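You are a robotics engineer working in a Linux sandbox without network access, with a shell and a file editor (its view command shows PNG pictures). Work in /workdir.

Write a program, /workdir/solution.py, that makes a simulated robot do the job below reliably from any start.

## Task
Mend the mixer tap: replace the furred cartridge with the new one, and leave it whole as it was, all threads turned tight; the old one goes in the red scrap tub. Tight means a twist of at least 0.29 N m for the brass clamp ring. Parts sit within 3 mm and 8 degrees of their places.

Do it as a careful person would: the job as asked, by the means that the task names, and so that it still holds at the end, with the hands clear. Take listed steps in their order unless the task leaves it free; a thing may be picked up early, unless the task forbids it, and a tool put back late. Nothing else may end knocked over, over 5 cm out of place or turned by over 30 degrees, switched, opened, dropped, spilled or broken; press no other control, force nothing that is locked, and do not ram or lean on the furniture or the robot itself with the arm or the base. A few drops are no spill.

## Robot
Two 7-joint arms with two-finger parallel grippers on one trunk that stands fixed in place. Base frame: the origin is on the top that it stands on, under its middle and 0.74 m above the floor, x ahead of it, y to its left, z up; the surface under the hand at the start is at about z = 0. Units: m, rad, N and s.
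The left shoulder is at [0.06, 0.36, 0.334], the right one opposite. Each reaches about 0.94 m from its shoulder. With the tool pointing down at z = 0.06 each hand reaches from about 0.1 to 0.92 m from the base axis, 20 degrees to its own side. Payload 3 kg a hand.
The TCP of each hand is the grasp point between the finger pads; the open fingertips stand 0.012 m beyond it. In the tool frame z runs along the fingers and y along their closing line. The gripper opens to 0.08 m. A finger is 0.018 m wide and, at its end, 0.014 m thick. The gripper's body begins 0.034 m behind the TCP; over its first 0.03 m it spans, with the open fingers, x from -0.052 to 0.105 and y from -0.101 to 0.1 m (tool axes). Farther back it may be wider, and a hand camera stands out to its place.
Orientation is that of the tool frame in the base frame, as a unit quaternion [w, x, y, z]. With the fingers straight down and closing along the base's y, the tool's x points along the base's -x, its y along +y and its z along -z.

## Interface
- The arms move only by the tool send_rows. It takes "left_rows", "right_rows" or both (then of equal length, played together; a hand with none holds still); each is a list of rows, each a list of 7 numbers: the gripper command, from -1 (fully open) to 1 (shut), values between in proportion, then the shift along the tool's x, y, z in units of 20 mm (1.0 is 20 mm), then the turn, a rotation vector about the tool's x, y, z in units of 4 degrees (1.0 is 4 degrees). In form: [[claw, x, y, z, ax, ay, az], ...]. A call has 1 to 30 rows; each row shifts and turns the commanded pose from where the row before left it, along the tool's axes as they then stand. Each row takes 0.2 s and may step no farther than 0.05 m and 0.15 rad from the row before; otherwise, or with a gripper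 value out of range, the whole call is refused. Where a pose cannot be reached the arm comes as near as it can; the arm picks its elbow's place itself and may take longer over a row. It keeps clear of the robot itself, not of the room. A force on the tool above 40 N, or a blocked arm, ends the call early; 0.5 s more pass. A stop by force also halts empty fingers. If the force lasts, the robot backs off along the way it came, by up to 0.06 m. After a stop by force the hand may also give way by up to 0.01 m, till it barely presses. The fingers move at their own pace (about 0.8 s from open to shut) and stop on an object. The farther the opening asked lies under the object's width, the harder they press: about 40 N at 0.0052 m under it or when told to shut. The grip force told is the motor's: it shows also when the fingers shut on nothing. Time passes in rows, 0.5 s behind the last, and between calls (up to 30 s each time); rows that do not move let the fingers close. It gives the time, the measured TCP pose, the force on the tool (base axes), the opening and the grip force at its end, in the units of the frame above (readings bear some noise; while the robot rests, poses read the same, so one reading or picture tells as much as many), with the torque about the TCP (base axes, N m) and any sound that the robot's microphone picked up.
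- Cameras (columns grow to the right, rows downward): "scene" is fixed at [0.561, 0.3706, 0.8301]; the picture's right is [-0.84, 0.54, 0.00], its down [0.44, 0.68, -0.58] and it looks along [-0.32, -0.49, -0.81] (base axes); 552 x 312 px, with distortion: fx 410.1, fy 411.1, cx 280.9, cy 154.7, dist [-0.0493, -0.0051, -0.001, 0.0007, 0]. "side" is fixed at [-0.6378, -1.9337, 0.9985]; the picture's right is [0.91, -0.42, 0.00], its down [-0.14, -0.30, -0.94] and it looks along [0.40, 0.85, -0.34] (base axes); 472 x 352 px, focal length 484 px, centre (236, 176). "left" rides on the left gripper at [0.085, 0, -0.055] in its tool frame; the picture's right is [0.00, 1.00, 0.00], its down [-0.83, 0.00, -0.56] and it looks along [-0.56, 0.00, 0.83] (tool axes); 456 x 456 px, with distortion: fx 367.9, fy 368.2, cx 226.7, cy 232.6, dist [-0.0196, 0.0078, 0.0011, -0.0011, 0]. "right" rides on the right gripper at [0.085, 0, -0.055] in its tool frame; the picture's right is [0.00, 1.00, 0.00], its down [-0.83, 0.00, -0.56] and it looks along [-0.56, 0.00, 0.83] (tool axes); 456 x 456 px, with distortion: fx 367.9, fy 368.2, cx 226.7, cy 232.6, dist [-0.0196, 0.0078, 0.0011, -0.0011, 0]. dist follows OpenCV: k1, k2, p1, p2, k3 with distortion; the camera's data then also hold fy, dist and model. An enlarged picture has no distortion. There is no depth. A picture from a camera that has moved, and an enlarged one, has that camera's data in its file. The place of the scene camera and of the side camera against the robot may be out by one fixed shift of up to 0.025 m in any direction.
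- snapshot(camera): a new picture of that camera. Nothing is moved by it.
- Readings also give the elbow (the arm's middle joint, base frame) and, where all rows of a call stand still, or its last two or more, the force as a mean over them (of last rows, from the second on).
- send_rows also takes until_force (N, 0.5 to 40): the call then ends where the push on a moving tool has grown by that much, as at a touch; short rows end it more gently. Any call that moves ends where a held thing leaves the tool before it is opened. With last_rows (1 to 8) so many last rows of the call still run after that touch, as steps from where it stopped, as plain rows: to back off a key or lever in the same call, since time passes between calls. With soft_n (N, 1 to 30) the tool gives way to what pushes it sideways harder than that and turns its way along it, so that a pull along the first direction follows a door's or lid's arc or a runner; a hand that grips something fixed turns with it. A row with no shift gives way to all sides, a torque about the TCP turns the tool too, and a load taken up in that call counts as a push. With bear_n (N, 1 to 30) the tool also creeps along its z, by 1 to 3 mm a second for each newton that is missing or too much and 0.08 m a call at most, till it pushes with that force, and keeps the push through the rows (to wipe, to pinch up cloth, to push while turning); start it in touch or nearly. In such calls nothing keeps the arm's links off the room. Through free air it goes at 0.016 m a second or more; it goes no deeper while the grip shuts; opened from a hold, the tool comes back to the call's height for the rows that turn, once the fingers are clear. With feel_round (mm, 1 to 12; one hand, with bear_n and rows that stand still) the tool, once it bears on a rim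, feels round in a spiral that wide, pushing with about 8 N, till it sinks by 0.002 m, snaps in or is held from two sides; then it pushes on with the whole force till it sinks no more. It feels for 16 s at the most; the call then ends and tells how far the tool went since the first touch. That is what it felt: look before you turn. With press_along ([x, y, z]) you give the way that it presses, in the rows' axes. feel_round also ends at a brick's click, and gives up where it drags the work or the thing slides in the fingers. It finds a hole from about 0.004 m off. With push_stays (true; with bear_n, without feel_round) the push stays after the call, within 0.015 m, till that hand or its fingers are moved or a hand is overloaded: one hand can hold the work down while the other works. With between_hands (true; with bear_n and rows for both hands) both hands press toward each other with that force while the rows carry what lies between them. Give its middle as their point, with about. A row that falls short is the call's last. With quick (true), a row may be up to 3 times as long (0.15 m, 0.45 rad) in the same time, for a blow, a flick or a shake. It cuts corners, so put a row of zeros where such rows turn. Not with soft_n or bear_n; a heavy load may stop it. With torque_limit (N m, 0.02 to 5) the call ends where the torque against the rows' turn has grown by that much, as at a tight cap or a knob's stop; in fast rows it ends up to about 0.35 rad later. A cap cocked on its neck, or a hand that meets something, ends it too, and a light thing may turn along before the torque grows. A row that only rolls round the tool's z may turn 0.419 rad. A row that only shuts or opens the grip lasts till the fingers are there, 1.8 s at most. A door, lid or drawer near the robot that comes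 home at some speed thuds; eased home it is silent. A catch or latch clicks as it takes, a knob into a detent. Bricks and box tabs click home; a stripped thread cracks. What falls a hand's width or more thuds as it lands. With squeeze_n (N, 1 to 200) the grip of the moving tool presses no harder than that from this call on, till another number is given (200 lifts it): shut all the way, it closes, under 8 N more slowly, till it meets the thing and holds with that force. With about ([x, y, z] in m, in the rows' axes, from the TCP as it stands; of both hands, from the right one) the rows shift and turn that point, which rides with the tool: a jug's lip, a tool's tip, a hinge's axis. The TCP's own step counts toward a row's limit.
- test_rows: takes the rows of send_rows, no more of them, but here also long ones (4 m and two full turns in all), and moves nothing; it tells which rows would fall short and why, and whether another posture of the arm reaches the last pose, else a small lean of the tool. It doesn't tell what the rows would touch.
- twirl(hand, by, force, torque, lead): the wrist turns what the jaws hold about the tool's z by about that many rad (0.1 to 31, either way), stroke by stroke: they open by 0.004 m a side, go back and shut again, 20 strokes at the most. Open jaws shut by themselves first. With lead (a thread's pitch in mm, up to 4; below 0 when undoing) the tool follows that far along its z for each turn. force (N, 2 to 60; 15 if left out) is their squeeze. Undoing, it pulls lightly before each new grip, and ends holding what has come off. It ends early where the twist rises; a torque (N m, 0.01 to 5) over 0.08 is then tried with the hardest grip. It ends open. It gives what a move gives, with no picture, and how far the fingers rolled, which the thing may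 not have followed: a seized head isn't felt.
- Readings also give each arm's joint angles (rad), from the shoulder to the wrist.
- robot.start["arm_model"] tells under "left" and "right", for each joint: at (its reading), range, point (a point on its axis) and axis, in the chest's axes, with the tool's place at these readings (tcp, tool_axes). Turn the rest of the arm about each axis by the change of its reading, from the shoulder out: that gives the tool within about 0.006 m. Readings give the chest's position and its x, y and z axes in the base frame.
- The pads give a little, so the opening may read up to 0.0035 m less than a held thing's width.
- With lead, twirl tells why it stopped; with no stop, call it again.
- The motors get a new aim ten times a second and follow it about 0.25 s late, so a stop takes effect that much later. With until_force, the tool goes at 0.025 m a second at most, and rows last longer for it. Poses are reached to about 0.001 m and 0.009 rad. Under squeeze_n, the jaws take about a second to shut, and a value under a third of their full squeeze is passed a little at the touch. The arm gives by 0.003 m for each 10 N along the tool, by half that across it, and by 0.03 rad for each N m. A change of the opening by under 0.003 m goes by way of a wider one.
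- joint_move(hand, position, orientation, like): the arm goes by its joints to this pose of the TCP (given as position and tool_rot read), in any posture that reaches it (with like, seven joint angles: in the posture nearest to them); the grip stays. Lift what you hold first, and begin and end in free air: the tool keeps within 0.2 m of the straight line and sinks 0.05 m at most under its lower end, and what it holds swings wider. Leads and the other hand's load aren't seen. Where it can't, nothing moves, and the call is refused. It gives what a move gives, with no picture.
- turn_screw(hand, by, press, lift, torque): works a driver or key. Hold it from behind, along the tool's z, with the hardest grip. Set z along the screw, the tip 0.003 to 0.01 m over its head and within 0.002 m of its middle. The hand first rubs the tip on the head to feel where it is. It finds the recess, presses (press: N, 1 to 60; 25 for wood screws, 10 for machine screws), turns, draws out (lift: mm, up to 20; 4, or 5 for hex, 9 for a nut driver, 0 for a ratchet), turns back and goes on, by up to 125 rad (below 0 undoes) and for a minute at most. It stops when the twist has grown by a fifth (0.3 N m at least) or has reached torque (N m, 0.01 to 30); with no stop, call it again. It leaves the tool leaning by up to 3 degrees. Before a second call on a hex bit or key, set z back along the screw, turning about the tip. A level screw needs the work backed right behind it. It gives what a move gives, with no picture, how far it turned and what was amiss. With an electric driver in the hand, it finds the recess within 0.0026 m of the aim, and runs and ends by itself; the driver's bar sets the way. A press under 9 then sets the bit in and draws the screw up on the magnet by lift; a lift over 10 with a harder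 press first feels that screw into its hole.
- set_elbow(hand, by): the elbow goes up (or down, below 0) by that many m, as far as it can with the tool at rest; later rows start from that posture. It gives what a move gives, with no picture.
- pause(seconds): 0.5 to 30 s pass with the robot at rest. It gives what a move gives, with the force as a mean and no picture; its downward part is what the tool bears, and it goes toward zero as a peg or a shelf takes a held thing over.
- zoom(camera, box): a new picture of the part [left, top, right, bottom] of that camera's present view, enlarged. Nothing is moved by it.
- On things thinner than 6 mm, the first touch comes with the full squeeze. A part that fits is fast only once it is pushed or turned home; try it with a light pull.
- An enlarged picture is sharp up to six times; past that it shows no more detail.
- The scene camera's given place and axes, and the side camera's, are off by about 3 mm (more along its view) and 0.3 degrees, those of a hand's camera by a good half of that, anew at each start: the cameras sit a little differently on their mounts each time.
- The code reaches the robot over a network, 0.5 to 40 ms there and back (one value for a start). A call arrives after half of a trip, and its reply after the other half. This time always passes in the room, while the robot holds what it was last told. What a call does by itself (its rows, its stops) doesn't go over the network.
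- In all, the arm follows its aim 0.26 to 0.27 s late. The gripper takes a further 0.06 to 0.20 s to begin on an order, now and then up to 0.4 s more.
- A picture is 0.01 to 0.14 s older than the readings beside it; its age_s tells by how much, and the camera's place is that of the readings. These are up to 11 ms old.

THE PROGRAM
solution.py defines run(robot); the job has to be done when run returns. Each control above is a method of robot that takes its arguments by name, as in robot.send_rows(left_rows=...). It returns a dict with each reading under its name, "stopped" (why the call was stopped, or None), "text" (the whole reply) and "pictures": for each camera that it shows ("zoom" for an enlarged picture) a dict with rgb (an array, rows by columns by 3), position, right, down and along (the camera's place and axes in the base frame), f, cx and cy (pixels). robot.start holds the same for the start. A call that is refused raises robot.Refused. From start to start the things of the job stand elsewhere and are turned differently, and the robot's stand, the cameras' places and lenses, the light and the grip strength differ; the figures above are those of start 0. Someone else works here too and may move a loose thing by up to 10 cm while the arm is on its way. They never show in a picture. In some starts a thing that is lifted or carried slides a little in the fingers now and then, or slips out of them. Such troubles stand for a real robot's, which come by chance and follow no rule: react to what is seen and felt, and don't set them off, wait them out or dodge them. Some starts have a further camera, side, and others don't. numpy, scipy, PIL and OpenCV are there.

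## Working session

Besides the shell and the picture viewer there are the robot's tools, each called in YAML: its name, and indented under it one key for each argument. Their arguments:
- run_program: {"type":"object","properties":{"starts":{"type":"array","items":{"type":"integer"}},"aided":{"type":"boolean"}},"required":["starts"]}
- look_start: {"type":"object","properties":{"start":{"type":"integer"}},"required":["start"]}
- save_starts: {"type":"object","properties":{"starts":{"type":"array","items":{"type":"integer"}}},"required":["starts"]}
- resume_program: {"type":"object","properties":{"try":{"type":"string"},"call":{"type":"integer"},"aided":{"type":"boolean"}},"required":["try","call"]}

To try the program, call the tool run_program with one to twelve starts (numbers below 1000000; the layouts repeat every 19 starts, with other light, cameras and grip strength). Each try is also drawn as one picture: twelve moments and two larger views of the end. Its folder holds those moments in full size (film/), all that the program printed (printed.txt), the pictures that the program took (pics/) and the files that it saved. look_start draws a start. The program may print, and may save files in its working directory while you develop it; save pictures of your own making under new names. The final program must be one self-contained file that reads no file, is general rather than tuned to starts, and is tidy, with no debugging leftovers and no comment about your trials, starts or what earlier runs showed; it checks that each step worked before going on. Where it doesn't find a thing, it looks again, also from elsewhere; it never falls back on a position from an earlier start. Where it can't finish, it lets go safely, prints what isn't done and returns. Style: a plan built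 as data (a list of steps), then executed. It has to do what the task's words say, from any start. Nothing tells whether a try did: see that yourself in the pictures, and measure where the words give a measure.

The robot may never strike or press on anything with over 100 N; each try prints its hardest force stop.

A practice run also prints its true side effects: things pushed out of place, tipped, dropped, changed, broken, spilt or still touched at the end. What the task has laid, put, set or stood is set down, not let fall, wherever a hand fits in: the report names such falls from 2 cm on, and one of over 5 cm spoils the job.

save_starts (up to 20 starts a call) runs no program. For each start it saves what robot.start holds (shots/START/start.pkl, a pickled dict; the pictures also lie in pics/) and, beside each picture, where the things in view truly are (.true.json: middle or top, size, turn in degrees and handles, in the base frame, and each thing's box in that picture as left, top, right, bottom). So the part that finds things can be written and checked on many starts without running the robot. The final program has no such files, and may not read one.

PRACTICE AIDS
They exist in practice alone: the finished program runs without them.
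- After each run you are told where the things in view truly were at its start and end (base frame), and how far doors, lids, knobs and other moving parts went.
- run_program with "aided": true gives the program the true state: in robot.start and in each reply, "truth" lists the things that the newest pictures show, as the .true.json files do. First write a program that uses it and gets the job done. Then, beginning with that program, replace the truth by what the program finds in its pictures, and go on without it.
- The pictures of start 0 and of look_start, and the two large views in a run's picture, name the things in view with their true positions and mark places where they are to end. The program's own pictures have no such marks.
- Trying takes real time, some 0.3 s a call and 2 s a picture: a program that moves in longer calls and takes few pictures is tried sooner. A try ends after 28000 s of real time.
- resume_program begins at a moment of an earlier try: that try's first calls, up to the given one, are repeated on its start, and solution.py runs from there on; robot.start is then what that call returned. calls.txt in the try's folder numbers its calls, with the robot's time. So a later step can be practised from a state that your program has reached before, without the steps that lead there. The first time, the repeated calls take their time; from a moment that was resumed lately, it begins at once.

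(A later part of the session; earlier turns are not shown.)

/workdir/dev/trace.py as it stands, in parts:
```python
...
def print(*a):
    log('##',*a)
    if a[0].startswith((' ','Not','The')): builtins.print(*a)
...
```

```bash
cd /workdir && cat dev/trace.py dev/inj.py dev/sm.py dev/show.sh; ls runs/033_start4 runs/033_start4/*; python3 dev/sm.py 033
```

```text
# ======== development tracing
import builtins, pickle, time, traceback
np.set_printoptions(precision=4, suppress=True, linewidth=200)
_log=open('log.txt','w'); _T={}; _pics=[]; _tag=['']; _n=[0]; _t=[0.0]
def log(*a): builtins.print(f'[{_n[0]} {_t[0]:.0f}s]',*a,file=_log,flush=True)
_NAMES={'lever':'mixer lever'}
def print(*a):
    log('##',*a)
    if a[0].startswith((' ','Not','The')): builtins.print(*a)
def true_spot(part):
    t=_T.get(_NAMES.get(part.name,part.name))
    if t is None: return None
    yaw=t['yaw']-90; c=np.array(t['centre'][:2])
    if part.handle: c=c-0.0335*heading(yaw)
    return np.r_[c,t['foot_top_z'][0],yaw]
class _Robot:
    def __init__(s,r): s.r=r; s.start=r.start; s.Refused=r.Refused
    def __getattr__(s,name):
        def call(**k):
            try: rep=getattr(s.r,name)(**k)
            except s.r.Refused as e: log('REFUSED',name,str(e)[:200]); raise
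            _n[0]+=1; _t[0]=rep.get('time',_t[0])
            for t in rep.get('truth') or []:
                if 'tilt' not in t or 'centre' not in t: continue
                o=_T.get(t['name']); h=_job[0].hand.held
                if o and norm(np.array(o['centre'])-t['centre'])>0.006 and not(h and _NAMES.get(h.name,h.name)==t['name']) and (o['centre'][2]<0.05 or t['centre'][2]<0.05): log('MOVED',t['name'],o['centre'],'->',t['centre'],t['yaw'],'tilt',t['tilt'])
                _T[t['name']]=t
            if name in('snapshot','zoom'):
                j=_job[0]; pic=dict(list(rep['pictures'].values())[0]); pic['rgb']=cv2.imencode('.png',np.asarray(pic['rgb'],np.uint8))[1]
                with open('pics.pkl','ab') as f: pickle.dump(dict(n=_n[0],tag=_tag[0],kind=name,pic=pic,pose=j.arm.pose,gap=j.arm.gap,mount=j.hand.mount,truth=rep.get('truth'),held=j.hand.held and j.hand.held.name,foot=j.hand.foot,twist=j.hand.twist,tap=j.room.tap,tint=j.room.table_tint,spots={p.name:(p.place,p.spot) for p in j.parts.values()}),f)
            elif name=='test_rows':
                if 'fall short' in rep['text']: log('   test:',rep['text'][rep['text'].index('fall short'):][:130])
            elif 'left_position' in rep:
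                o={a:b for a,b in k.items() if not a.endswith('rows') and a not in('position','orientation','like','hand')}
                rows=k.get('left_rows',[]); w,x,y,z=rep['left_tool_rot']
                e=(Rotation.from_quat([x,y,z,w])*Rotation.from_matrix(DOWN)).as_euler('ZYX',degrees=True)
                log('    ',name[:4],len(rows),o or '',np.array(rep['left_position']),e.round(1),'F',rep.get('left_mean force',rep['left_ft_force']),'T',rep['left_wrist_torque'][2],'gap',rep['left_finger_gap'],('gf',rep['left_finger_force']) if 'squeeze_n' in k and rows[0][0]==1 else '',('STOP '+rep['stopped'][:160]) if rep['stopped'] else '',('HEARD '+str(rep['heard'])) if rep.get('heard') else '', ('q'+str(np.round(rep['left_joint angles'],1))) if len(rows)>4 and not o or name=='joint_move' else '', rep['text'][:400].replace('\n',' ') if 'feel_round' in k else '')
            return rep
        return call
_job=[None]; _init=Job.__init__
def _new(s,robot): _job[0]=s; _init(s,robot)
Job.__init__=_new
def _tr(part):
    t=_T.get(_NAMES.get(part.name,part.name)); return None if t is None else (true_spot(part),t['tilt'])
def _wrapf(name,show):
    f=globals()[name]
    def g(*a):
        r=f(*a)
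        try: log(name,*show(a,r))
        except Exception as e: log('TRACE',name,repr(e))
        return r
    globals()[name]=g
def _hand(a,r):
    v,part,pose,foot,twist=a; t=_tr(part)
    return part.name,'shift',(1000*r[0]).round(1),'seen',round(r[1],2),*(() if t is None else ('true',(1000*(axes(pose).T@(t[0][:3]-pose[:3])-foot)).round(1),round(wrap(t[0][3]-pose[3]-twist),1),'tilt',t[1]))
_wrapf('measure_in_hand',_hand)
_wrapf('recognise',lambda a,r:(a[1].name,'at',a[2][:2],'score',round(r[0],2),'lie',r[1] and a[1].lies.index(r[1]),r[2],'was',a[1].spot,'true',_T.get(_NAMES.get(a[1].name,a[1].name),{}).get('centre'),_tr(a[1])))
_wrapf('measure_on_tap',lambda a,r:(a[1].name,'rise',round(1000*r[0],1),'seen',round(r[1],2),'true',_tr(a[1])))
_wrapf('find_tub',lambda a,r:(r,_T.get('red scrap tub',{}).get('centre')))
_wrapf('adjust_tap',lambda a,r:(len(a[0]),r))
_wrapf('find_plates',lambda a,r:([(float(round(s,1)),p.round(3).tolist()) for s,p in r],))
def _tagged(cls,name):
    f=getattr(cls,name)
    def g(s,*a):
        old=_tag[0]; _tag[0]=name+''.join(' '+x.name for x in a if isinstance(x,Part))
        try: return f(s,*a)
        finally:
            _tag[0]=old
            if name=='find_window': log('window',s.window)
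    setattr(cls,name,g)
for _m in ('sees_on_tap','find','pick_up','look_for_tub','over_tub','find_window','tip_over'): _tagged(Job,_m)
_tagged(Hand,'look_at_load')
_run=run
def run(robot):
    try: _run(_Robot(robot))
    except Exception as e: log(traceback.format_exc()); builtins.print("CRASH",repr(e))


# ======== development: slips made on purpose
import random
_send=Arm.send; _rng=[None]; _left=[2]
def _slipping(s,rows,**o):
    j=_job[0]
    if _rng[0] is None: _rng[0]=random.Random(int(1e5*s.robot.start['left_position'][0])+int(1e5*s.robot.start['right_position'][1]))
    p=j.hand.held
    if s.side=='left' and p and _left[0] and not o and len(rows)>=6 and s.claw==1 and s.aim[2]>0.03 and _rng[0].random()<(0.35 if p.handle or p.height>0.05 else 0.12):
        _left[0]-=1; k=_rng[0].randrange(2,len(rows)-2)
        rows=[r if i<k else [1-(j.hand.opening+0.014)/0.04]+r[1:] for i,r in enumerate(rows)]
        _send(s,rows); _send(s,[[1,0,0,0,0,0,0]],squeeze_n=200); print('  SLIP MADE '+p.name)
    else: _send(s,rows,**o)
Arm.send=_slipping
import sys,glob,re
for d in sorted(glob.glob(f'/workdir/runs/{sys.argv[1]}_*'),key=lambda s:int(s.split('start')[1])):
    L=open(d+'/log.txt').read().splitlines(); print('==',d.split('/')[-1]); last=None; t=[]
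    for l in L:
        if '## ' in l and not re.search(r'##  |## Not|## The',l): t.append(re.match(r'\[\d+ (\d+)',l).group(1))
        s=None
        if re.search(r'##  |## Not|Traceback|Error|REFUSED',l): s=l[:150]
        elif 'STOP' in l and 'as much as was asked' not in l and 'torque' not in l and 'left the tool' not in l: s=l[:l.index('F [')][:80]+l[l.index('STOP'):][:100]
        elif 'MOVED' in l and '-v' in sys.argv: s=l[:120]
        if s and s.split(']',1)[1]!=last: print('  ',re.sub(' +',' ',s)); last=s.split(']',1)[1]
    print('   times',*t,L[-1].split(']')[0][1:],'| tests failed',sum('test:' in l for l in L))
#!/bin/bash
awk -v a=$2 -v b=$3 '{n=substr($1,2)+0; if(n>=a&&n<=b) print}' /workdir/runs/$1/log.txt | sed -E 's/STOP stopped in /STOP /; s/\(left hand\): //; s/the force on the tool changed by as much as was asked.*(HEARD.*)?/touch \1/; s/ +/ /g; s/\{.squeeze_n.: 200\}/fingers/' | cut -c1-${4:-200}
runs/033_start4/calls.txt
runs/033_start4/film.png
runs/033_start4/log.txt
runs/033_start4/pics.pkl
runs/033_start4/printed.txt
runs/033_start4/solution.py

runs/033_start4:
calls.txt
film
film.png
log.txt
pics
pics.pkl
printed.txt
solution.py

runs/033_start4/film:
00_0s.png
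01_38s.png
02_80s.png
03_120s.png
04_169s.png
05_241s.png
06_298s.png
07_413s.png
08_567s.png
09_698s.png
10_815s.png
11_910s.png

runs/033_start4/pics:
000_left.json
000_left.png
000_right.json
000_right.png
000_scene.json
000_scene.png
000_side.json
000_side.png
005_left.json
005_left.png
009_left.json
009_left.png
010_zoom.json
010_zoom.png
015_left.json
015_left.png
016_zoom.json
016_zoom.png
020_left.json
020_left.png
021_zoom.json
021_zoom.png
038_left.json
038_left.png
039_zoom.json
039_zoom.png
052_left.json
052_left.png
056_left.json
056_left.png
057_zoom.json
057_zoom.png
061_left.json
061_left.png
067_left.json
067_left.png
068_zoom.json
068_zoom.png
074_left.json
074_left.png
075_zoom.json
075_zoom.png
091_left.json
091_left.png
092_zoom.json
092_zoom.png
154_left.json
154_left.png
155_zoom.json
155_zoom.png
176_left.json
176_left.png
213_left.json
213_left.png
219_left.json
219_left.png
220_zoom.json
220_zoom.png
221_zoom.json
221_zoom.png
224_left.json
224_left.png
225_zoom.json
225_zoom.png
323_left.json
323_left.png
332_left.json
332_left.png
350_left.json
350_left.png
352_left.json
352_left.png
361_left.json
361_left.png
363_left.json
363_left.png
367_left.json
367_left.png
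368_zoom.json
368_zoom.png
375_left.json
375_left.png
376_zoom.json
376_zoom.png
398_left.json
398_left.png
413_left.json
413_left.png
414_zoom.json
414_zoom.png
426_left.json
426_left.png
441_left.json
441_left.png
442_zoom.json
442_zoom.png
448_left.json
448_left.png
449_zoom.json
449_zoom.png
460_left.json
460_left.png
471_left.json
471_left.png
472_zoom.json
472_zoom.png
710_left.json
710_left.png
711_zoom.json
711_zoom.png
717_left.json
717_left.png
718_zoom.json
718_zoom.png
732_left.json
732_left.png
733_zoom.json
733_zoom.png
741_left.json
741_left.png
742_zoom.json
742_zoom.png
752_left.json
752_left.png
763_left.json
763_left.png
764_zoom.json
764_zoom.png
772_left.json
772_left.png
773_zoom.json
773_zoom.png
787_left.json
787_left.png
801_left.json
801_left.png
802_zoom.json
802_zoom.png
808_left.json
808_left.png
809_zoom.json
809_zoom.png
832_left.json
832_left.png
833_zoom.json
833_zoom.png
848_left.json
848_left.png
849_zoom.json
849_zoom.png
861_left.json
861_left.png
862_zoom.json
862_zoom.png
872_left.json
872_left.png
873_zoom.json
873_zoom.png
== 033_start4
   [38 32s] send 24 [ 0.1198 -0.1537 0.2707] [165.4 5.4 -0.5] STOP stopped in row 22 (left hand): the force on the tool passed its limit at 40 N (the readings are
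   [38 32s] ## stopped in row 22 (left hand): the force on the tool passed its limit at 40 N (the readings are from after the stop); the commanded pose
   [130 100s] ## SLIP MADE lever
   [131 101s] ## the lever has left the fingers
   [183 168s] ## SLIP MADE red stop ring
   [184 169s] ## the red stop ring has left the fingers
   [364 403s] ## the new cartridge has to be taken anew
   [654 700s] ## tightened to 0.39 N m
   [675 723s] ## the red stop ring has left the fingers
   [785 862s] ## the lever has to be taken anew
   times 0 2 72 109 146 187 326 365 368 448 488 706 772 818 906 821 910s | tests failed 95
== 033_start31
   [237 299s] ## SLIP MADE new cartridge
   [238 300s] ## the new cartridge has left the fingers
   [270 340s] ## the new cartridge has to be taken anew
   [317 403s] ## SLIP MADE brass clamp ring
   [318 404s] ## the brass clamp ring has left the fingers
   [358 459s] ## no way to the brass clamp ring
   [388 507s] ## the brass clamp ring has to be taken anew
   [665 779s] ## tightened to 0.44 N m
   times 0 4 32 64 92 119 232 275 278 380 554 784 823 862 905 766 909s | tests failed 21
== 033_start37
   [248 305s] ## SLIP MADE new cartridge
   [249 307s] ## the new cartridge has left the fingers
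   [443 532s] ## tightened to 0.39 N m
   [519 632s] ## the fingers did not get round the lever
   [520 633s] send 1 {'squeeze_n': 200} [ 0.2205 -0.1193 0.0126] [-61.3 0.1STOP stopped in row 1 (left hand): the force on the tool passed its limit at 40 N (the readings are 
   times 0 3 31 64 93 124 237 279 284 352 392 538 575 615 679 556 683s | tests failed 25
```

```bash
cd /workdir && dev/show.sh 033_start4 0 60 260 | grep -v "^.*test: fall short: row" | head -70; cat runs/033_start4/printed.txt
```

```text
[0 0s] ## move the other arm out of the way
[1 2s] join 0 [ 0.4828 -0.0476 0.396 ] [0. 0. 0.] F [0.6, -0.1, 0.5] T -0.03 gap 0.0799 q[ 0.6 0.1 0.2 1.8 -0. 1.3 0.8] 
[1 2s] ## find the tap, the tub and the new cartridge
[2 6s] join 0 [0.3647 0.086 0.4909] [-44.9 27.8 0.3] F [-0.3, 0.3, 0.4] T -0.04 gap 0.0799 q[-0.9 0.5 2. 1.8 -0.3 2.1 0.4] 
[3 7s] send 2 [0.3647 0.0858 0.4908] [-44.8 27.9 0.3] F [0.29, 0.0, -0.24] T -0.03 gap 0.0799 
[4 7s] find_plates [(6.3, [0.347, -0.274, 0.0, -150.255]), (6.2, [0.374, -0.287, 0.0, -12.6]), (6.1, [-0.04, -0.021, 0.0, -79.875]), (6.1, [0.367, -0.278, 0.0, -174.898])]
[4 7s] find_tub [ 0.2943 -0.0401 0. 96.067 ] [0.295, -0.04, 0.02]
[5 12s] join 0 [ 0.2194 -0.1311 0.4924] [-80.1 25.9 -0.1] F [0.1, -0.2, 0.7] T 0.0 gap 0.0799 q[ 0.3 0.5 1.4 1.3 -0.4 2.1 0.2] 
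[6 13s] send 2 [ 0.2194 -0.131 0.4924] [-79.9 25.9 -0. ] F [0.02, 0.23, 0.21] T -0.01 gap 0.0799 
[7 13s] find_plates [(7.8, [0.013, -0.2, 0.0, -179.029]), (6.8, [-0.007, -0.456, 0.0, -173.564]), (6.1, [-0.04, 0.019, 0.0, 77.601]), (5.6, [0.029, -0.187, 0.0, -95.711])]
[8 13s] find_tub [ 0.2947 -0.04 0. 96.1108] [0.295, -0.04, 0.02]
[10 20s] send 14 [ 0.0119 -0.2015 0.271 ] [-44.8 10.2 0.1] F [-0.4, 0.0, -0.5] T 0.01 gap 0.0799 q[ 0.5 0.4 1.2 2. -0.3 1.1 1.1] 
[11 21s] send 2 [ 0.0122 -0.2014 0.2711] [-44.8 10.1 0.1] F [0.34, -0.06, 0.05] T -0.04 gap 0.0799 
[15 23s] send 7 [ 0.014 -0.2006 0.27 ] [-94.7 10.1 -0.3] F [-0.6, 1.8, -0.2] T 0.01 gap 0.0799 q[ 0.5 0.6 1.3 1.9 -0.5 1.3 0.4] 
[16 24s] send 2 [ 0.0141 -0.2006 0.27 ] [-94.5 10.1 -0.2] F [-0.18, 0.25, -0.2] T -0.01 gap 0.0799 
[32 26s] send 6 [ 0.052 -0.1532 0.2998] [-129.9 7.6 0.2] F [-0.3, -0.6, 0.0] T 0.01 gap 0.0799 q[ 0.1 0.5 1.7 2.1 -0.6 1.3 -0.2] 
[33 27s] send 2 [ 0.052 -0.1532 0.2996] [-129.8 7.9 0.2] F [0.21, -0.1, -0.3] T 0.02 gap 0.0799 
[38 32s] send 24 [ 0.1198 -0.1537 0.2707] [165.4 5.4 -0.5] F [0.0, 0.0, 0.0] T 0.01 gap 0.0799 STOP row 22 the force on the tool passed its limit at 40 N (the readings are from after the stop); the commanded pose is now the measured one q[-0. 0.9 1.7 2.2 -1. 1
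[38 32s] ## stopped in row 22 the force on the tool passed its limit at 40 N (the readings are from after the stop); the commanded pose is now the measured one
[39 33s] send 1 fingers [ 0.12 -0.1535 0.2708] [165.4 5.3 -0.4] F [0.37, 0.18, -0.13] T -0.01 gap 0.0799 
[42 38s] send 23 [ 0.2403 -0.0998 0.3196] [-68.2 -0.1 0.1] F [0.4, -1.2, -0.7] T -0.01 gap 0.0799 q[-0.6 0.5 1.9 2.2 -0.5 1.1 0.4] 
[43 39s] join 0 [ 0.2401 -0.0997 0.32 ] [-68.4 -0.1 0.1] F [-0.6, 0.9, -0.7] T -0.02 gap 0.0799 q[-0.5 0.6 1.9 2.2 -0.6 1.2 0.5] 
[44 41s] join 0 [0.3647 0.0859 0.49 ] [-44.9 27.7 -0.3] F [0.1, 0.4, -0.3] T 0.0 gap 0.0799 q[-0.9 0.5 2. 1.8 -0.3 2.1 0.4] 
[45 42s] send 2 [0.3648 0.0858 0.49 ] [-44.8 27.8 -0.1] F [-0.19, -0.2, 0.11] T -0.03 gap 0.0799 
[46 42s] find_plates [(6.4, [0.348, -0.276, 0.0, -153.869]), (6.2, [-0.043, -0.021, 0.0, -81.18]), (5.9, [0.762, 0.125, 0.0, 67.584]), (5.7, [0.741, 0.098, 0.0, 47.522])]
[46 42s] find_tub [ 0.2943 -0.0403 0. 96.065 ] [0.295, -0.04, 0.02]
[47 47s] join 0 [ 0.2194 -0.1312 0.492 ] [-80.1 25.9 0.1] F [0.4, 0.0, -0.3] T 0.0 gap 0.0799 q[ 0.3 0.5 1.4 1.3 -0.4 2.1 0.2] 
[48 48s] send 2 [ 0.2195 -0.1311 0.4921] [-79.9 25.9 -0. ] F [0.14, 0.08, 0.08] T 0.0 gap 0.0799 
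[49 48s] find_plates [(7.8, [0.014, -0.199, 0.0, -179.012]), (6.8, [-0.006, -0.455, 0.0, -173.831]), (5.6, [-0.091, -0.236, 0.0, -98.13]), (5.6, [0.027, -0.188, 0.0, -97.853])]
[50 48s] find_tub [ 0.2949 -0.0398 0. 96.1112] [0.295, -0.04, 0.02]
[51 52s] join 0 [ 0.2987 -0.2118 0.4341] [-70. 24.2 0.1] F [-0.4, 0.4, 0.5] T -0.01 gap 0.0799 q[ 0.8 0.7 0.8 0.9 -0.5 2.1 0.2] 
[52 53s] send 2 [ 0.2988 -0.2117 0.4342] [-70. 24.2 0.1] F [-0.03, -0.07, -0.03] T 0.02 gap 0.0799 
[53 53s] find_plates [(7.5, [0.015, -0.2, 0.0, -180.0]), (6.6, [0.145, -0.544, 0.0, 43.792]), (6.3, [0.164, -0.537, 0.0, -26.565]), (6.0, [0.168, -0.553, 0.0, -38.66])]
[53 53s] find_tub [ 0.2941 -0.0396 0. 96.1538] [0.295, -0.04, 0.02]
[56 61s] send 21 [ 0.0144 -0.1976 0.2684] [-44.6 10.1 0.2] F [-1.1, -0.6, 0.8] T -0.01 gap 0.0799 q[ 0.5 0.4 1.2 2. -0.2 1.1 1. ] 
[57 62s] send 2 [ 0.0145 -0.1978 0.2694] [-44.6 10. -0. ] F [-0.25, -0.06, -0.33] T -0.03 gap 0.0799 
  stopped in row 22 (left hand): the force on the tool passed its limit at 40 N (the readings are from after the stop); the commanded pose is now the measured one
  SLIP MADE lever
  the lever has left the fingers
  SLIP MADE red stop ring
  the red stop ring has left the fingers
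  the new cartridge has to be taken anew
  tightened to 0.39 N m
  the red stop ring has left the fingers
  the lever has to be taken anew
The tap is mended.
```

```bash
cd /workdir && dev/show.sh 033_start37 505 556 240 | grep -v test: | head -70; grep -n "MOVED.*tub" runs/033_start4/log.txt; grep -n find_tub runs/033_start4/log.txt | cut -c1-150
```

```text
[505 612s] send 3 [0.3386 0.0008 0.1299] [-52.2 0. -0.3] F [-0.3, 0.4, -0.2] T -0.03 gap 0.0717 
[506 614s] send 5 [0.3394 0.0015 0.1955] [-52.1 0.1 -0.1] F [-0.5, -1.0, 0.2] T -0.02 gap 0.0717 q[-0.4 -0.2 1.3 2.5 0.3 0.7 -0.2] 
[507 615s] send 2 [0.339 0.0012 0.1951] [-52.1 0.2 -0.1] F [0.04, 0.0, 0.36] T -0.01 gap 0.0717 
[509 615s] measure_on_tap chrome dome rise 0.7 seen 0.94 true (array([ 0.34 , 0. , 0.103, -179. ]), 0)
[509 615s] ## fit the lever
[510 618s] send 1 fingers [0.339 0.0012 0.1951] [-52.1 0.2 -0.1] F [0.03, 0.1, -0.4] T 0.0 gap 0.0659 
[512 619s] send 5 [ 0.2185 -0.1199 0.1957] [-61.3 0.6 0.3] F [0.7, 0.3, 0.3] T 0.0 gap 0.0659 q[-0.6 -0.3 1.9 2.3 0.4 0.8 -0.1] 
[513 621s] send 4 [ 0.2194 -0.1195 0.0992] [-61.4 0.1 -0.1] F [0.7, 0.1, 0.4] T -0.03 gap 0.0659 
[514 622s] send 2 [ 0.2193 -0.1193 0.0994] [-61.4 0.1 0.1] F [0.25, -0.02, -0.07] T 0.0 gap 0.0659 
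[515 622s] find_tub None [0.055, -0.16, 0.02]
[516 622s] recognise lever at [ 0.2196 -0.1217] score 0.62 lie 0 [ 0.2211 -0.1201 0. -241.5699] was [ 0.2211 -0.1196 0. -241.5816] true [0.205, -0.09, 0.017] (array([ 0.2207, -0.1196, 0. , -242. ]), 0)
[517 629s] send 3 [ 0.2189 -0.1195 0.0473] [-61.5 0.1 0.1] F [-0.7, -0.8, -0.1] T -0.02 gap 0.0659 
[518 629s] send 1 [ 0.2213 -0.1196 0.0517] [-61.3 0.1 0.1] F [0.0, 0.4, -0.2] T 0.01 gap 0.0659 
[519 632s] send 8 {'until_force': 4} [ 0.2212 -0.1189 0.0126] [-61.3 0.1 -0.1] F [0.1, -0.2, 0.0] T 0.02 gap 0.0658 STOP row 8 touch 
[519 632s] ## the fingers did not get round the lever
[520 633s] send 1 fingers [ 0.2205 -0.1193 0.0126] [-61.3 0.1 0.1] F [-0.94, 1.29, 3.43] T -0.01 gap 0.0696 STOP row 1 the force on the tool passed its limit at 40 N (the readings are from after the stop); the commanded pose is now the meas
[522 639s] send 30 {'until_force': 20} [ 0.2205 -0.1192 0.1596] [-61.5 -0.1 0.1] F [0.7, -0.7, 0.9] T -0.03 gap 0.0778 
[523 642s] send 8 {'until_force': 20} [ 0.2205 -0.1183 0.1983] [-61.4 -0.1 0.1] F [-0.9, -0.7, 0.5] T -0.03 gap 0.0778 
[524 642s] send 1 fingers [ 0.2205 -0.1183 0.1982] [-61.4 -0.1 0.1] F [0.16, 0.27, 0.16] T -0.02 gap 0.0655 
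[526 644s] send 2 [ 0.2206 -0.1195 0.1981] [-70.6 -0. 0.2] F [-0.1, 0.0, 0.4] T -0.02 gap 0.0655 
[527 645s] send 4 [ 0.2211 -0.1203 0.1034] [-70.4 -0. 0.2] F [0.0, 0.5, -0.5] T -0.01 gap 0.0655 
[528 646s] send 2 [ 0.221 -0.1202 0.1034] [-70.4 -0. 0.2] F [0.02, -0.03, 0.14] T -0.02 gap 0.0655 
[529 646s] find_tub None [0.055, -0.16, 0.02]
[530 646s] recognise lever at [ 0.2189 -0.1194] score 0.61 lie 0 [ 0.2211 -0.1201 0. -241.6864] was [ 0.2211 -0.1201 0. -241.5699] true [0.205, -0.09, 0.017] (array([ 0.2207, -0.1196, 0. , -242. ]), 0)
[531 651s] send 3 [ 0.2208 -0.1202 0.0512] [-70.4 -0. 0.2] F [0.3, -0.8, 0.5] T 0.0 gap 0.0655 
[532 654s] send 8 {'until_force': 4} [ 0.2209 -0.1209 0.013 ] [-70.4 -0. 0.2] F [-0.1, 0.0, -1.3] T -0.02 gap 0.0655 
[533 654s] send 1 [ 0.2218 -0.12 0.0141] [-70.4 -0. 0.2] F [0.3, 0.0, 0.8] T -0.01 gap 0.0655 
[534 656s] send 1 fingers [ 0.2217 -0.12 0.014 ] [-70.5 -0. 0.2] F [-0.03, 0.04, 0.28] T 0.0 gap 0.0417 ('gf', 39.8) 
[535 657s] send 3 [ 0.2211 -0.1199 0.0256] [-70.5 -0. 0.2] F [0.6, 0.3, -1.7] T 0.0 gap 0.0417 
[536 658s] send 3 [ 0.2206 -0.1199 0.0644] [-70.5 -0. 0.2] F [-0.4, 0.2, -1.8] T -0.01 gap 0.0417 
[538 661s] send 13 [ 0.3409 -0.0004 0.201 ] [-8.9 -0.1 0.1] F [-0.1, 0.7, 0.1] T 0.0 gap 0.0417 q[-0.5 -0.3 1.4 2.5 0.4 0.7 0.4] 
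[539 662s] send 2 [ 0.3408 -0.0005 0.2005] [-8.9 -0.1 0.2] F [0.29, 0.01, -0.89] T -0.02 gap 0.0417 
[541 662s] measure_in_hand lever shift [ 1.1 0. -0.8] seen 0.86 true [ 0.2 -0.6 0.5] 0.2 tilt 0
[542 664s] send 2 [ 0.3419 -0.0011 0.189 ] [-8.9 0.1 -0.2] F [0.5, 0.2, -0.1] T 0.03 gap 0.0417 
[543 665s] send 1 [0.3396 0.0001 0.1876] [-8.4 -0.1 0.2] F [-0.4, -0.2, -0.8] T -0.01 gap 0.0417 
[544 669s] send 26 {'until_force': 3.0} [0.3395 0.0016 0.1664] [-8.5 -0.1 0.2] F [-0.7, -0.5, -1.3] T 0.0 gap 0.0417 STOP row 16 touch 
[545 670s] send 7 {'bear_n': 5.0, 'soft_n': 1.5} [0.3398 0.0003 0.1629] [-8.5 -0.1 0.2] F [0.06, -2.15, 1.23] T 0.0 gap 0.0417 
[546 672s] send 10 {'until_force': 3.0} [0.3399 0.0002 0.1604] [-8.5 -0.1 0.2] F [1.4, -1.5, -1.2] T -0.01 gap 0.0417 STOP row 4 touch 
[547 674s] send 7 {'bear_n': 14.0, 'soft_n': 1.5} [0.3403 0. 0.1529] [-8.4 0. 0.1] F [-0.91, 0.66, 9.99] T 0.01 gap 0.0417 HEARD snap 
[548 676s] send 1 fingers [0.3404 0. 0.1529] [-8.4 -0.1 0.1] F [-0.04, -0.36, 0.02] T -0.02 gap 0.0604 
[549 677s] send 3 [0.3391 0.0009 0.1592] [-8.4 0. 0.1] F [0.6, 1.4, -0.5] T 0.03 gap 0.0604 
[550 678s] send 3 [0.3398 0.001 0.1955] [-8.4 -0.1 0.1] F [0.0, -0.7, 0.2] T 0.0 gap 0.0604 
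[551 679s] send 2 [0.3399 0.001 0.1953] [-8.4 -0.1 0.1] F [-0.21, 0.07, -0.12] T 0.04 gap 0.0604 
[553 679s] measure_on_tap lever rise 0.3 seen 0.87 true (array([ 0.3405, 0.0006, 0.139 , -179. ]), 0)
[553 679s] ## take the hand away
[554 681s] send 1 fingers [0.3399 0.001 0.1953] [-8.4 -0.1 0.1] F [0.02, 0.02, -0.06] T 0.01 gap 0.0724 
[555 682s] send 1 fingers [0.3399 0.001 0.1953] [-8.4 -0.1 0.1] F [-0.03, 0.01, -0.24] T -0.01 gap 0.0802 
[556 683s] send 3 [0.338 0.0018 0.2759] [-8.4 -0.1 0.1] F [0.1, -0.2, 0.5] T -0.02 gap 0.0802 
[556 683s] ## The tap is mended.
115:[129 99s] MOVED red scrap tub [0.295, -0.04, 0.02] -> [0.308, -0.032, 0.02] 104.0 tilt 0
7:[4 7s] find_tub [ 0.2943 -0.0401  0.     96.067 ] [0.295, -0.04, 0.02]
11:[8 13s] find_tub [ 0.2947 -0.04    0.     96.1108] [0.295, -0.04, 0.02]
40:[46 42s] find_tub [ 0.2943 -0.0403  0.     96.065 ] [0.295, -0.04, 0.02]
44:[50 48s] find_tub [ 0.2949 -0.0398  0.     96.1112] [0.295, -0.04, 0.02]
48:[53 53s] find_tub [ 0.2941 -0.0396  0.     96.1538] [0.295, -0.04, 0.02]
125:[138 109s] find_tub None [0.308, -0.032, 0.02]
175:[189 173s] find_tub [  0.3084  -0.0337   0.     104.1317] [0.308, -0.032, 0.02]
179:[194 181s] find_tub [  0.3073  -0.0339   0.     104.2877] [0.308, -0.032, 0.02]
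184:[199 187s] find_tub [  0.3084  -0.0353   0.     104.0697] [0.308, -0.032, 0.02]
282:[297 330s] find_tub [  0.3087  -0.0342   0.     104.3593] [0.308, -0.032, 0.02]
305:[324 364s] find_tub [  0.3084  -0.034    0.     104.5043] [0.308, -0.032, 0.02]
310:[330 368s] find_tub None [0.308, -0.032, 0.02]
317:[337 375s] find_tub None [0.308, -0.032, 0.02]
350:[373 414s] find_tub None [0.308, -0.032, 0.02]
382:[407 456s] find_tub [  0.3103  -0.0062   0.     112.8907] [0.308, -0.032, 0.02]
640:[667 713s] find_tub None [0.308, -0.032, 0.02]
654:[682 734s] find_tub None [0.308, -0.032, 0.02]
661:[690 743s] find_tub None [0.308, -0.032, 0.02]
689:[720 780s] find_tub None [0.308, -0.032, 0.02]
722:[755 825s] find_tub [ 0.3079 -0.0424  0.     15.9421] [0.308, -0.032, 0.02]
757:[794 873s] find_tub None [0.308, -0.032, 0.02]
```

```bash
cd /workdir && dev/show.sh 033_start4 60 135 240 | grep -v "test:" | head -60; grep -n "\[3[3-8] " runs/033_start4/log.txt | cut -c1-330; sed -n 30,42p runs/033_start4/calls.txt | cut -c1-300
```

```text
[62 68s] send 23 [ 0.013 -0.1992 0.269 ] [-94.6 9.9 0.3] F [0.0, 0.5, 0.2] T 0.04 gap 0.0799 q[ 0.7 0.4 1.1 1.9 -0.4 1.2 0.3] 
[63 68s] send 2 [ 0.0133 -0.1997 0.2691] [-94.5 9.8 0.2] F [-0.26, -0.28, -0.29] T -0.04 gap 0.0799 
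[79 71s] send 6 [ 0.0507 -0.152 0.299 ] [-129.7 8. -0. ] F [-0.2, -0.6, -0.1] T -0.02 gap 0.0799 q[ 0.1 -0.1 1.5 2.1 0. 1.1 -0.7] 
[80 72s] send 2 [ 0.0508 -0.152 0.2991] [-129.6 8. -0. ] F [0.04, -0.22, -0.15] T -0.01 gap 0.0799 
[98 72s] adjust_tap 3 (array([ 0.0098, -0.2005, -0.0003, 0.2412]), array([-0.0003, 0.0009, -0.0006, -0.0001, 0.0001, 0.0006]))
[98 72s] ## take off the lever
[99 74s] send 1 fingers [ 0.0508 -0.152 0.2991] [-129.6 8. -0. ] F [0.06, -0.25, -0.02] T 0.0 gap 0.0623 
[100 76s] join 0 [ 0.0528 -0.1527 0.3 ] [-129.7 8.2 0.1] F [-0.9, -0.3, -0.2] T 0.02 gap 0.0623 q[ 0.1 0.5 1.7 2.1 -0.6 1.3 -0.2] 
[118 80s] send 17 [ 0.0091 -0.2001 0.2996] [-8.3 -0.1 0.1] F [-0.4, -0.8, 0.1] T -0.04 gap 0.0623 q[ 0.5 0.2 1.2 2.1 -0.2 1. 1.7] 
[119 81s] send 4 [ 0.0092 -0.2011 0.1981] [-8.5 0. 0.2] F [-0.1, 0.2, 0.3] T 0.0 gap 0.0623 
[120 82s] send 1 [ 0.0095 -0.2009 0.1892] [-8.5 -0.1 0.1] F [-0.8, -1.0, -0.1] T 0.0 gap 0.0623 
[121 83s] send 1 [ 0.0097 -0.2009 0.1909] [-8.5 -0.1 0.1] F [0.7, 0.8, 0.2] T -0.01 gap 0.0623 
[122 85s] send 8 {'until_force': 4} [ 0.0101 -0.2002 0.1534] [-8.5 0. 0.1] F [0.0, -0.7, -0.3] T 0.0 gap 0.0623 
[123 86s] send 1 fingers [ 0.0101 -0.2001 0.1535] [-8.4 0.1 -0. ] F [-0.13, -0.02, 0.2] T 0.0 gap 0.0417 ('gf', 29.7) 
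[124 89s] send 10 {'until_force': 25} [ 0.01 -0.1993 0.1748] [-8.4 0.1 -0. ] F [0.0, 0.0, -0.8] T 0.0 gap 0.0417 HEARD pop 
[125 90s] send 3 [ 0.0106 -0.2006 0.1866] [-8.4 0.1 -0. ] F [-0.2, -0.3, -1.7] T 0.01 gap 0.0417 
[126 91s] send 1 [ 0.0115 -0.2008 0.201 ] [-8.4 0.1 -0. ] F [-0.4, 0.3, -0.9] T 0.0 gap 0.0417 
[129 99s] MOVED red scrap tub [0.295, -0.04, 0.02] -> [0.308, -0.032, 0.02] 104.0 tilt 0
[129 99s] send 29 [ 0.3002 -0.2194 0.1503] [-117.7 0.1 -0.4] F [0.1, -0.8, -0.7] T 0.02 gap 0.0556 HEARD thud q[ 0.3 0.8 1. 1.9 -0.8 1. -0.4] 
[130 100s] send 1 fingers [ 0.3002 -0.2192 0.1503] [-117.7 0.1 -0.2] F [0.09, -0.19, -0.14] T 0.01 gap 0.0 ('gf', 20.8) 
[130 100s] ## SLIP MADE lever
[131 101s] send 4 [ 0.3002 -0.2192 0.1503] [-117.7 0.1 -0.2] F [-0.09, -0.18, 0.05] T 0.02 gap 0.0 
[131 101s] ## the lever has left the fingers
[132 102s] send 1 fingers [ 0.3002 -0.2192 0.1503] [-117.7 0.1 -0.2] F [-0.09, 0.17, 0.04] T -0.01 gap 0.0417 
[134 105s] send 10 {'until_force': 20} [ 0.3002 -0.2204 0.2018] [-117.7 0.1 -0.2] F [0.1, 0.5, 0.0] T 0.01 gap 0.0417 
29:[33 27s]      send 2  [ 0.052  -0.1532  0.2996] [-129.8    7.9    0.2] F [0.21, -0.1, -0.3] T 0.02 gap 0.0799     
30:[36 27s]    test: fall short: row 7, 8, 9, 10, 11, 12, 13, 14 (row 7: the arm would meet the other arm; short by 0.004 m and 0.07 rad; another postu
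31:[38 32s]      send 24  [ 0.1198 -0.1537  0.2707] [165.4   5.4  -0.5] F [0.0, 0.0, 0.0] T 0.01 gap 0.0799  STOP stopped in row 22 (left hand): the force on the tool passed its limit at 40 N (the readings are from after the stop); the commanded pose is now the measured one  q[-0.   0.9  1.7  2.2 -1.   1.3 -1.2] 
32:[38 32s] ##   stopped in row 22 (left hand): the force on the tool passed its limit at 40 N (the readings are from after the stop); the commanded pose is now the measured one
30 24.3 s test_rows
31 24.3 s test_rows
32 26.0 s send_rows
33 26.9 s send_rows
34 27.0 s snapshot
35 27.0 s zoom
36 27.0 s test_rows
37 27.1 s test_rows
38 31.9 s send_rows
39 32.7 s send_rows
40 32.8 s test_rows
41 32.8 s test_rows
42 38.0 s send_rows
```

View /workdir/runs/033_start4/film.png

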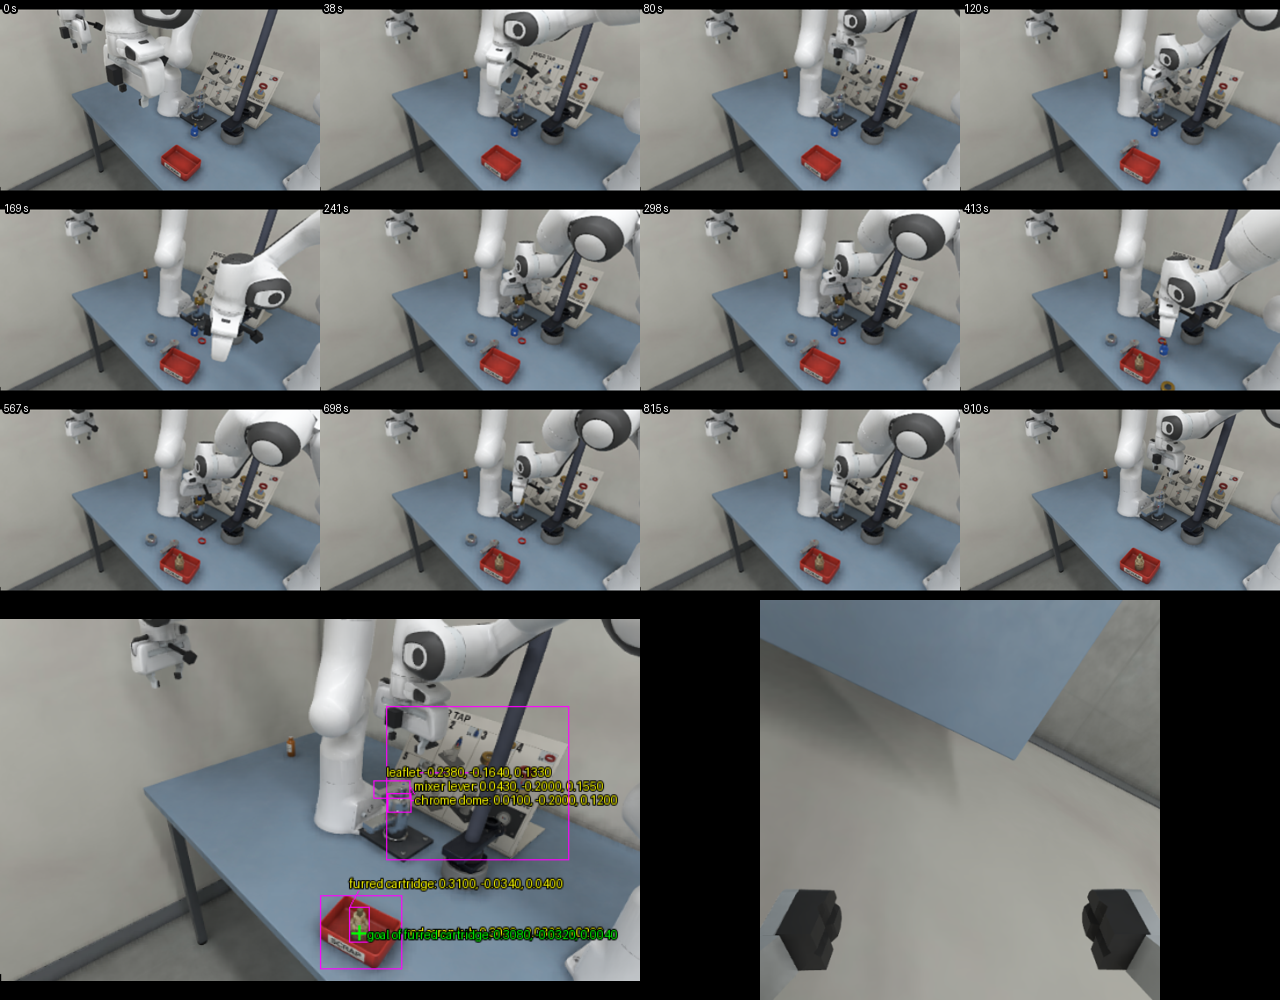

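```bash
cd /workdir && for f in runs/0[123]*/log.txt; do grep -H "STOP.*passed its limit\|STOP.*blocked" $f | sed -E 's/runs\///; s/\/log.txt//; s/ +/ /g; s/stopped in//; s/\(left hand\): the force on the tool passed its limit//; s/\(the readings.*measured one//' | cut -c1-210; done; ls runs | sed 's/_.*//' | uniq -c | tr '\n' ' '
```

```text
021_start15:[166 235s] send 14 {'until_force': 3.0} [ 0.1398 -0.0203 0.0163] [-128.6 -0.3 -0.1] F [-0.4, -0.4, -0.8] T -0.02 gap 0.0472 STOP  row 9  at 40 N  
021_start9:[125 162s] send 1 {'squeeze_n': 200} [ 0.3397 -0.0005 0.1239] [-127.1 -0.2 -0.2] F [-0.14, 0.14, -0.26] T -0.03 gap 0.0474 ('gf', 38.2) STOP  row 1  at 40 N  
022_start19:[130 201s] send 11 {'until_force': 3.0} [0.2615 0.1801 0.0312] [-52.2 0.1 0.1] F [0.1, 0.8, -1.2] T -0.01 gap 0.0407 STOP  row 11  at 40 N  
025_start0:[80 129s] send 5 [0.6225 0.2408 0.2809] [-45.4 83.9 127.9] F [0.6, 0.2, 2.7] T 0.0 gap 0.0346 STOP  row 4  at 43 N  q[-0.6 0.1 0.9 2.5 -2.7 1.2 -0.2] 
025_start10:[80 130s] send 5 [0.5615 0.2401 0.2579] [-103.7 69.8 1.6] F [-0.2, -0.6, -1.2] T 0.02 gap 0.0346 STOP  row 4  at 40 N  q[-1.9 -0.3 2.5 2.1 -1. 1.4 -0.8] 
027_start1:[171 163s] send 7 [0.4026 0.1577 0.1056] [-122.7 84.2 12.3] F [-0.7, -0.8, -0.6] T -0.02 gap 0.0344 STOP  row 7 (left hand): the arm was blocked (hand on something outside); the commanded pose is now
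027_start12:[160 243s] send 7 [0.4604 0.2781 0.0927] [ 44.7 84.9 174.5] F [-0.2, -0.4, -0.2] T 0.02 gap 0.0349 STOP  row 7  at 62 N  q[-1.7 -0.8 2.5 2.5 -1.3 1.2 -0.1] 
027_start12:[351 513s] send 7 [0.2242 0.0761 0.1119] [ -7.9 86.3 112.1] F [-0.8, -0.1, -1.4] T 0.0 gap 0.0223 STOP  row 7  at 53 N  q[ 0.7 0.9 0.7 2.1 -0.9 2.2 0.2] 
027_start12:[425 593s] send 13 [0.4287 0.353 0.0243] [-138.5 56.7 0.1] F [-1.3, 0.6, -0.6] T 0.0 gap 0.0428 STOP  row 1 (left hand): the arm was blocked; the commanded pose is now the measured one q[ 1.6 1.2 -0
027_start3:[66 100s] send 20 [0.468 0.1997 0.0451] [-19.9 56.1 -0.8] F [0.3, 0.0, -1.4] T 0.0 gap 0.0407 STOP  row 20 (left hand): the arm was blocked; the commanded pose is now the measured one q[-0.5 1.2 1. 1
027_start5:[110 155s] send 7 [ 0.4607 -0.1817 0.1015] [ -22.5 84. -179.3] F [-0.2, 0.4, 0.2] T -0.01 gap 0.0349 STOP  row 7 (left hand): the arm was blocked (hand on something outside); the commanded pose is no
029_start4:[333 81s] send 28 [ 0.1029 -0.1597 0.2005] [-175. 0. -0.2] F [0.0, -0.6, -0.1] T -0.02 gap 0.0418 STOP  row 27 (left hand): the arm was blocked (arm near the other arm); the commanded pose is now the
030_start23:[40 35s] send 24 [ 0.154 -0.138 0.2697] [165.3 3.8 -0.5] F [0.7, 0.7, 0.4] T -0.01 gap 0.08 STOP  row 21 (left hand): the arm was blocked (arm near the other arm); the commanded pose is now the meas
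032_start43:[120 162s] send 6 [ 0.4079 -0.0557 0.0684] [-68.9 0.1 1. ] F [0.3, -0.2, 0.7] T 0.03 gap 0.0757 STOP  row 5  at 40 N  q[-0.2 0.8 1. 2.2 -1.1 0.8 0.4] 
033_start37:[520 633s] send 1 {'squeeze_n': 200} [ 0.2205 -0.1193 0.0126] [-61.3 0.1 0.1] F [-0.94, 1.29, 3.43] T -0.01 gap 0.0696 STOP  row 1  at 40 N  
033_start4:[38 32s] send 24 [ 0.1198 -0.1537 0.2707] [165.4 5.4 -0.5] F [0.0, 0.0, 0.0] T 0.01 gap 0.0799 STOP  row 22  at 40 N  q[-0. 0.9 1.7 2.2 -1. 1.3 -1.2] 
      1 002       1 003       1 004       1 005       1 006       1 007       3 008       1 009       1 010       1 011       1 012       1 013       8 014       2 015       8 016       2 017       2 018       2 019       1 020      12 021      12 022       1 023       1 024       8 025       1 026       4 027       1 028      12 029      12 030       2 031       2 032       3 033 
```

```bash
cd /workdir && grep -n "park" dev/*.py | cut -c1-220 | head -20; ls shots | tr '\n' ' '; ls shots/4 pics | head -30; grep -n "\[\(2[89]\|3[0-9]\|40\) " runs/030_start23/log.txt | cut -c1-260; grep -n "\[3[23][0-9] " runs/029_start4/log.txt | grep -v test: | cut -c1-260
```

```text
dev/c1.py:12:    log('park',A.park(),A.read('joint angles'),A.pose)
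dev/e1.py:3:    L.go([0.45,0.4,0.42]); L.show('park'); print(L.r['text']); print(L.r.keys(), L.r['pictures'].keys())
dev/e6.py:6:    A.r=robot.joint_move(hand='right',position=p.tolist(),orientation=R_quat(R),like=q); A.show('park'); both(L,A)
dev/e7.py:8:        A.r=robot.joint_move(hand='right',position=p.tolist(),orientation=R_quat(R),like=q); A.show('park'); both(L,A)
dev/x1.py:3:    r=R(robot,4); a=Arm(r,'left'); b=Arm(r,'right'); log(b.park())
0 1 10 11 12 13 14 15 16 17 18 2 3 4 5 6 7 8 9 pics:

shots/4:
pics
start.pkl
23:[28 28s]    test: fall short: row 19, 20, 21, 22 (row 19: the arm would meet the other arm; short by 0.063 m and 0.035 rad; no clear posture reaches
24:[29 28s]    test: fall short: row 2, 3, 4, 5, 6, 7, 10 (row 2: the arm would meet the other arm; short by 0.0 m and 0.07 rad; no clear posture reach
25:[30 28s]    test: fall short: row 14, 15, 16, 17, 18 (row 14: the arm would meet the other arm; short by 0.025 m and 0.017 rad; no clear posture rea
26:[31 28s]    test: fall short: row 17, 18, 19, 20 (row 17: the arm would meet the other arm; short by 0.05 m and 0.017 rad; no clear posture reaches 
27:[32 28s]    test: fall short: row 14, 15, 16, 17, 18 (row 14: the arm would meet the other arm; short by 0.043 m and 0.017 rad; no clear posture rea
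28:[34 30s]      send 6  [ 0.0519 -0.1531  0.3005] [-129.8    7.9    0.2] F [-1.1, -0.4, -0.4] T -0.02 gap 0.08    q[ 0.1  0.5  1.7  2.1 -0.6  1.3 -0.2] 
29:[35 31s]      send 2  [ 0.0518 -0.153   0.3005] [-129.6    8.    -0. ] F [-0.06, 0.1, -0.01] T -0.06 gap 0.08     
30:[38 31s]    test: fall short: row 8, 9, 10, 11, 12, 13, 14 (row 8: the arm would meet the other arm; short by 0.005 m and 0.087 rad; another posture
31:[40 35s]      send 24  [ 0.154  -0.138   0.2697] [165.3   3.8  -0.5] F [0.7, 0.7, 0.4] T -0.01 gap 0.08  STOP stopped in row 21 (left hand): the arm was blocked (arm near the other arm); the commanded pose is now the measured one  q[-0.1  0.9  1.7  2.2 -1. 
32:[40 35s] ##   stopped in row 21 (left hand): the arm was blocked (arm near the other arm); the commanded pose is now the measured one
324:[333 81s]      send 28  [ 0.1029 -0.1597  0.2005] [-175.     0.    -0.2] F [0.0, -0.6, -0.1] T -0.02 gap 0.0418  STOP stopped in row 27 (left hand): the arm was blocked (arm near the other arm); the commanded pose is now the measured one  q[ 0.1  0.8  1.5 
325:[333 81s] ##   stopped in row 27 (left hand): the arm was blocked (arm near the other arm); the commanded pose is now the measured one
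326:[334 82s]      send 1 {'squeeze_n': 200} [ 0.1037 -0.1599  0.2001] [-174.8    0.    -0.2] F [0.19, 0.04, -0.09] T -0.01 gap 0.0538     
```

```bash
cd /workdir && cat dev/e6.py dev/e7.py | cut -c1-200; python3 - <<'E'
import cv2,glob,numpy as np
ims=[]
for s in range(19):
    f=f'shots/{s}/pics/000_side.png'
    im=cv2.imread(f)
    if im is None: continue
    im=cv2.resize(im,(400,298)); cv2.putText(im,str(s),(5,20),0,0.7,(0,255,255),2); ims.append(im)
while len(ims)%4: ims.append(np.zeros_like(ims[0]))
cv2.imwrite('/tmp/m.png',np.vstack([np.hstack(ims[i:i+4]) for i in range(0,len(ims),4)]))
print(len(ims))
E
```

```text
def run(robot):
    L=Arm(robot,'left'); A=Arm(robot,'right')
    T=[np.array(t['centre']) for t in robot.start['truth'] if 'dome' in t['name']][0]
    CR=Chain(robot.start,'right'); CL=Chain(robot.start,'left')
    q=[-1.45,-0.1,0,2.2,0,1.04,0]; p,R,_,_=CR.fk(q); print(p)
    A.r=robot.joint_move(hand='right',position=p.tolist(),orientation=R_quat(R),like=q); A.show('park'); both(L,A)
    for yaw in (-90,):
        L.go([0.25,-0.1,0.35],down(yaw)); L.show('mid')
        L.go([T[0],T[1],0.3],down(yaw)); L.show('over'); L.extra()
    for yaw in range(-210,91,30):
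        rows=L.rows(L.p,down(-90+(yaw+90)/2),turn=0.4); rows+=L.rows(L.p,down(yaw),R0=down(-90+(yaw+90)/2),turn=0.4)
        rows+=L.rows([T[0],T[1],0.12],down(yaw),R0=down(yaw),step=0.02)
        r=robot.test_rows(left_rows=[[float(v) for v in x] for x in rows]); print(yaw,len(rows),r['text'][:400].replace('\n',' / '))
    print({k:v for k,v in r.items()})
    L.snap('side','side'); L.snap('scene','scene'); L.snap('left')
def run(robot):
    L=Arm(robot,'left'); A=Arm(robot,'right')
    T=[np.array(t['centre']) for t in robot.start['truth'] if 'dome' in t['name']][0]
    CR=Chain(robot.start,'right'); CL=Chain(robot.start,'left')
    L.go([0.3,-0.05,0.35],down(-90))
    for q1 in (-0.9,-1.2,-1.57,-1.9,-2.2):
        q=[q1,0.1,0,1.9,0,1.14,0]; p,R,_,_=CR.fk(q)
        A.r=robot.joint_move(hand='right',position=p.tolist(),orientation=R_quat(R),like=q); A.show('park'); both(L,A)
        p=np.array([0.16,-0.12,0.3]); q,e=CL.ik(p,down(-90),[0.2,0.6,1.3,2.2,-0.5,1.0,0])
        L.r=robot.joint_move(hand='left',position=p.tolist(),orientation=R_quat(down(-90)),like=q.tolist()); L.show('pre')
        for T in ([0.06,-0.2],[0.01,-0.2],[0.01,-0.15]):
            for z in (0.12,0.155,0.19,0.24):
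                print('   ',T,z,yaw_limit(L,[*T,z],-90,-1),yaw_limit(L,[*T,z],-90,1))
        L.go([0.3,-0.05,0.35],down(-90))
20
```

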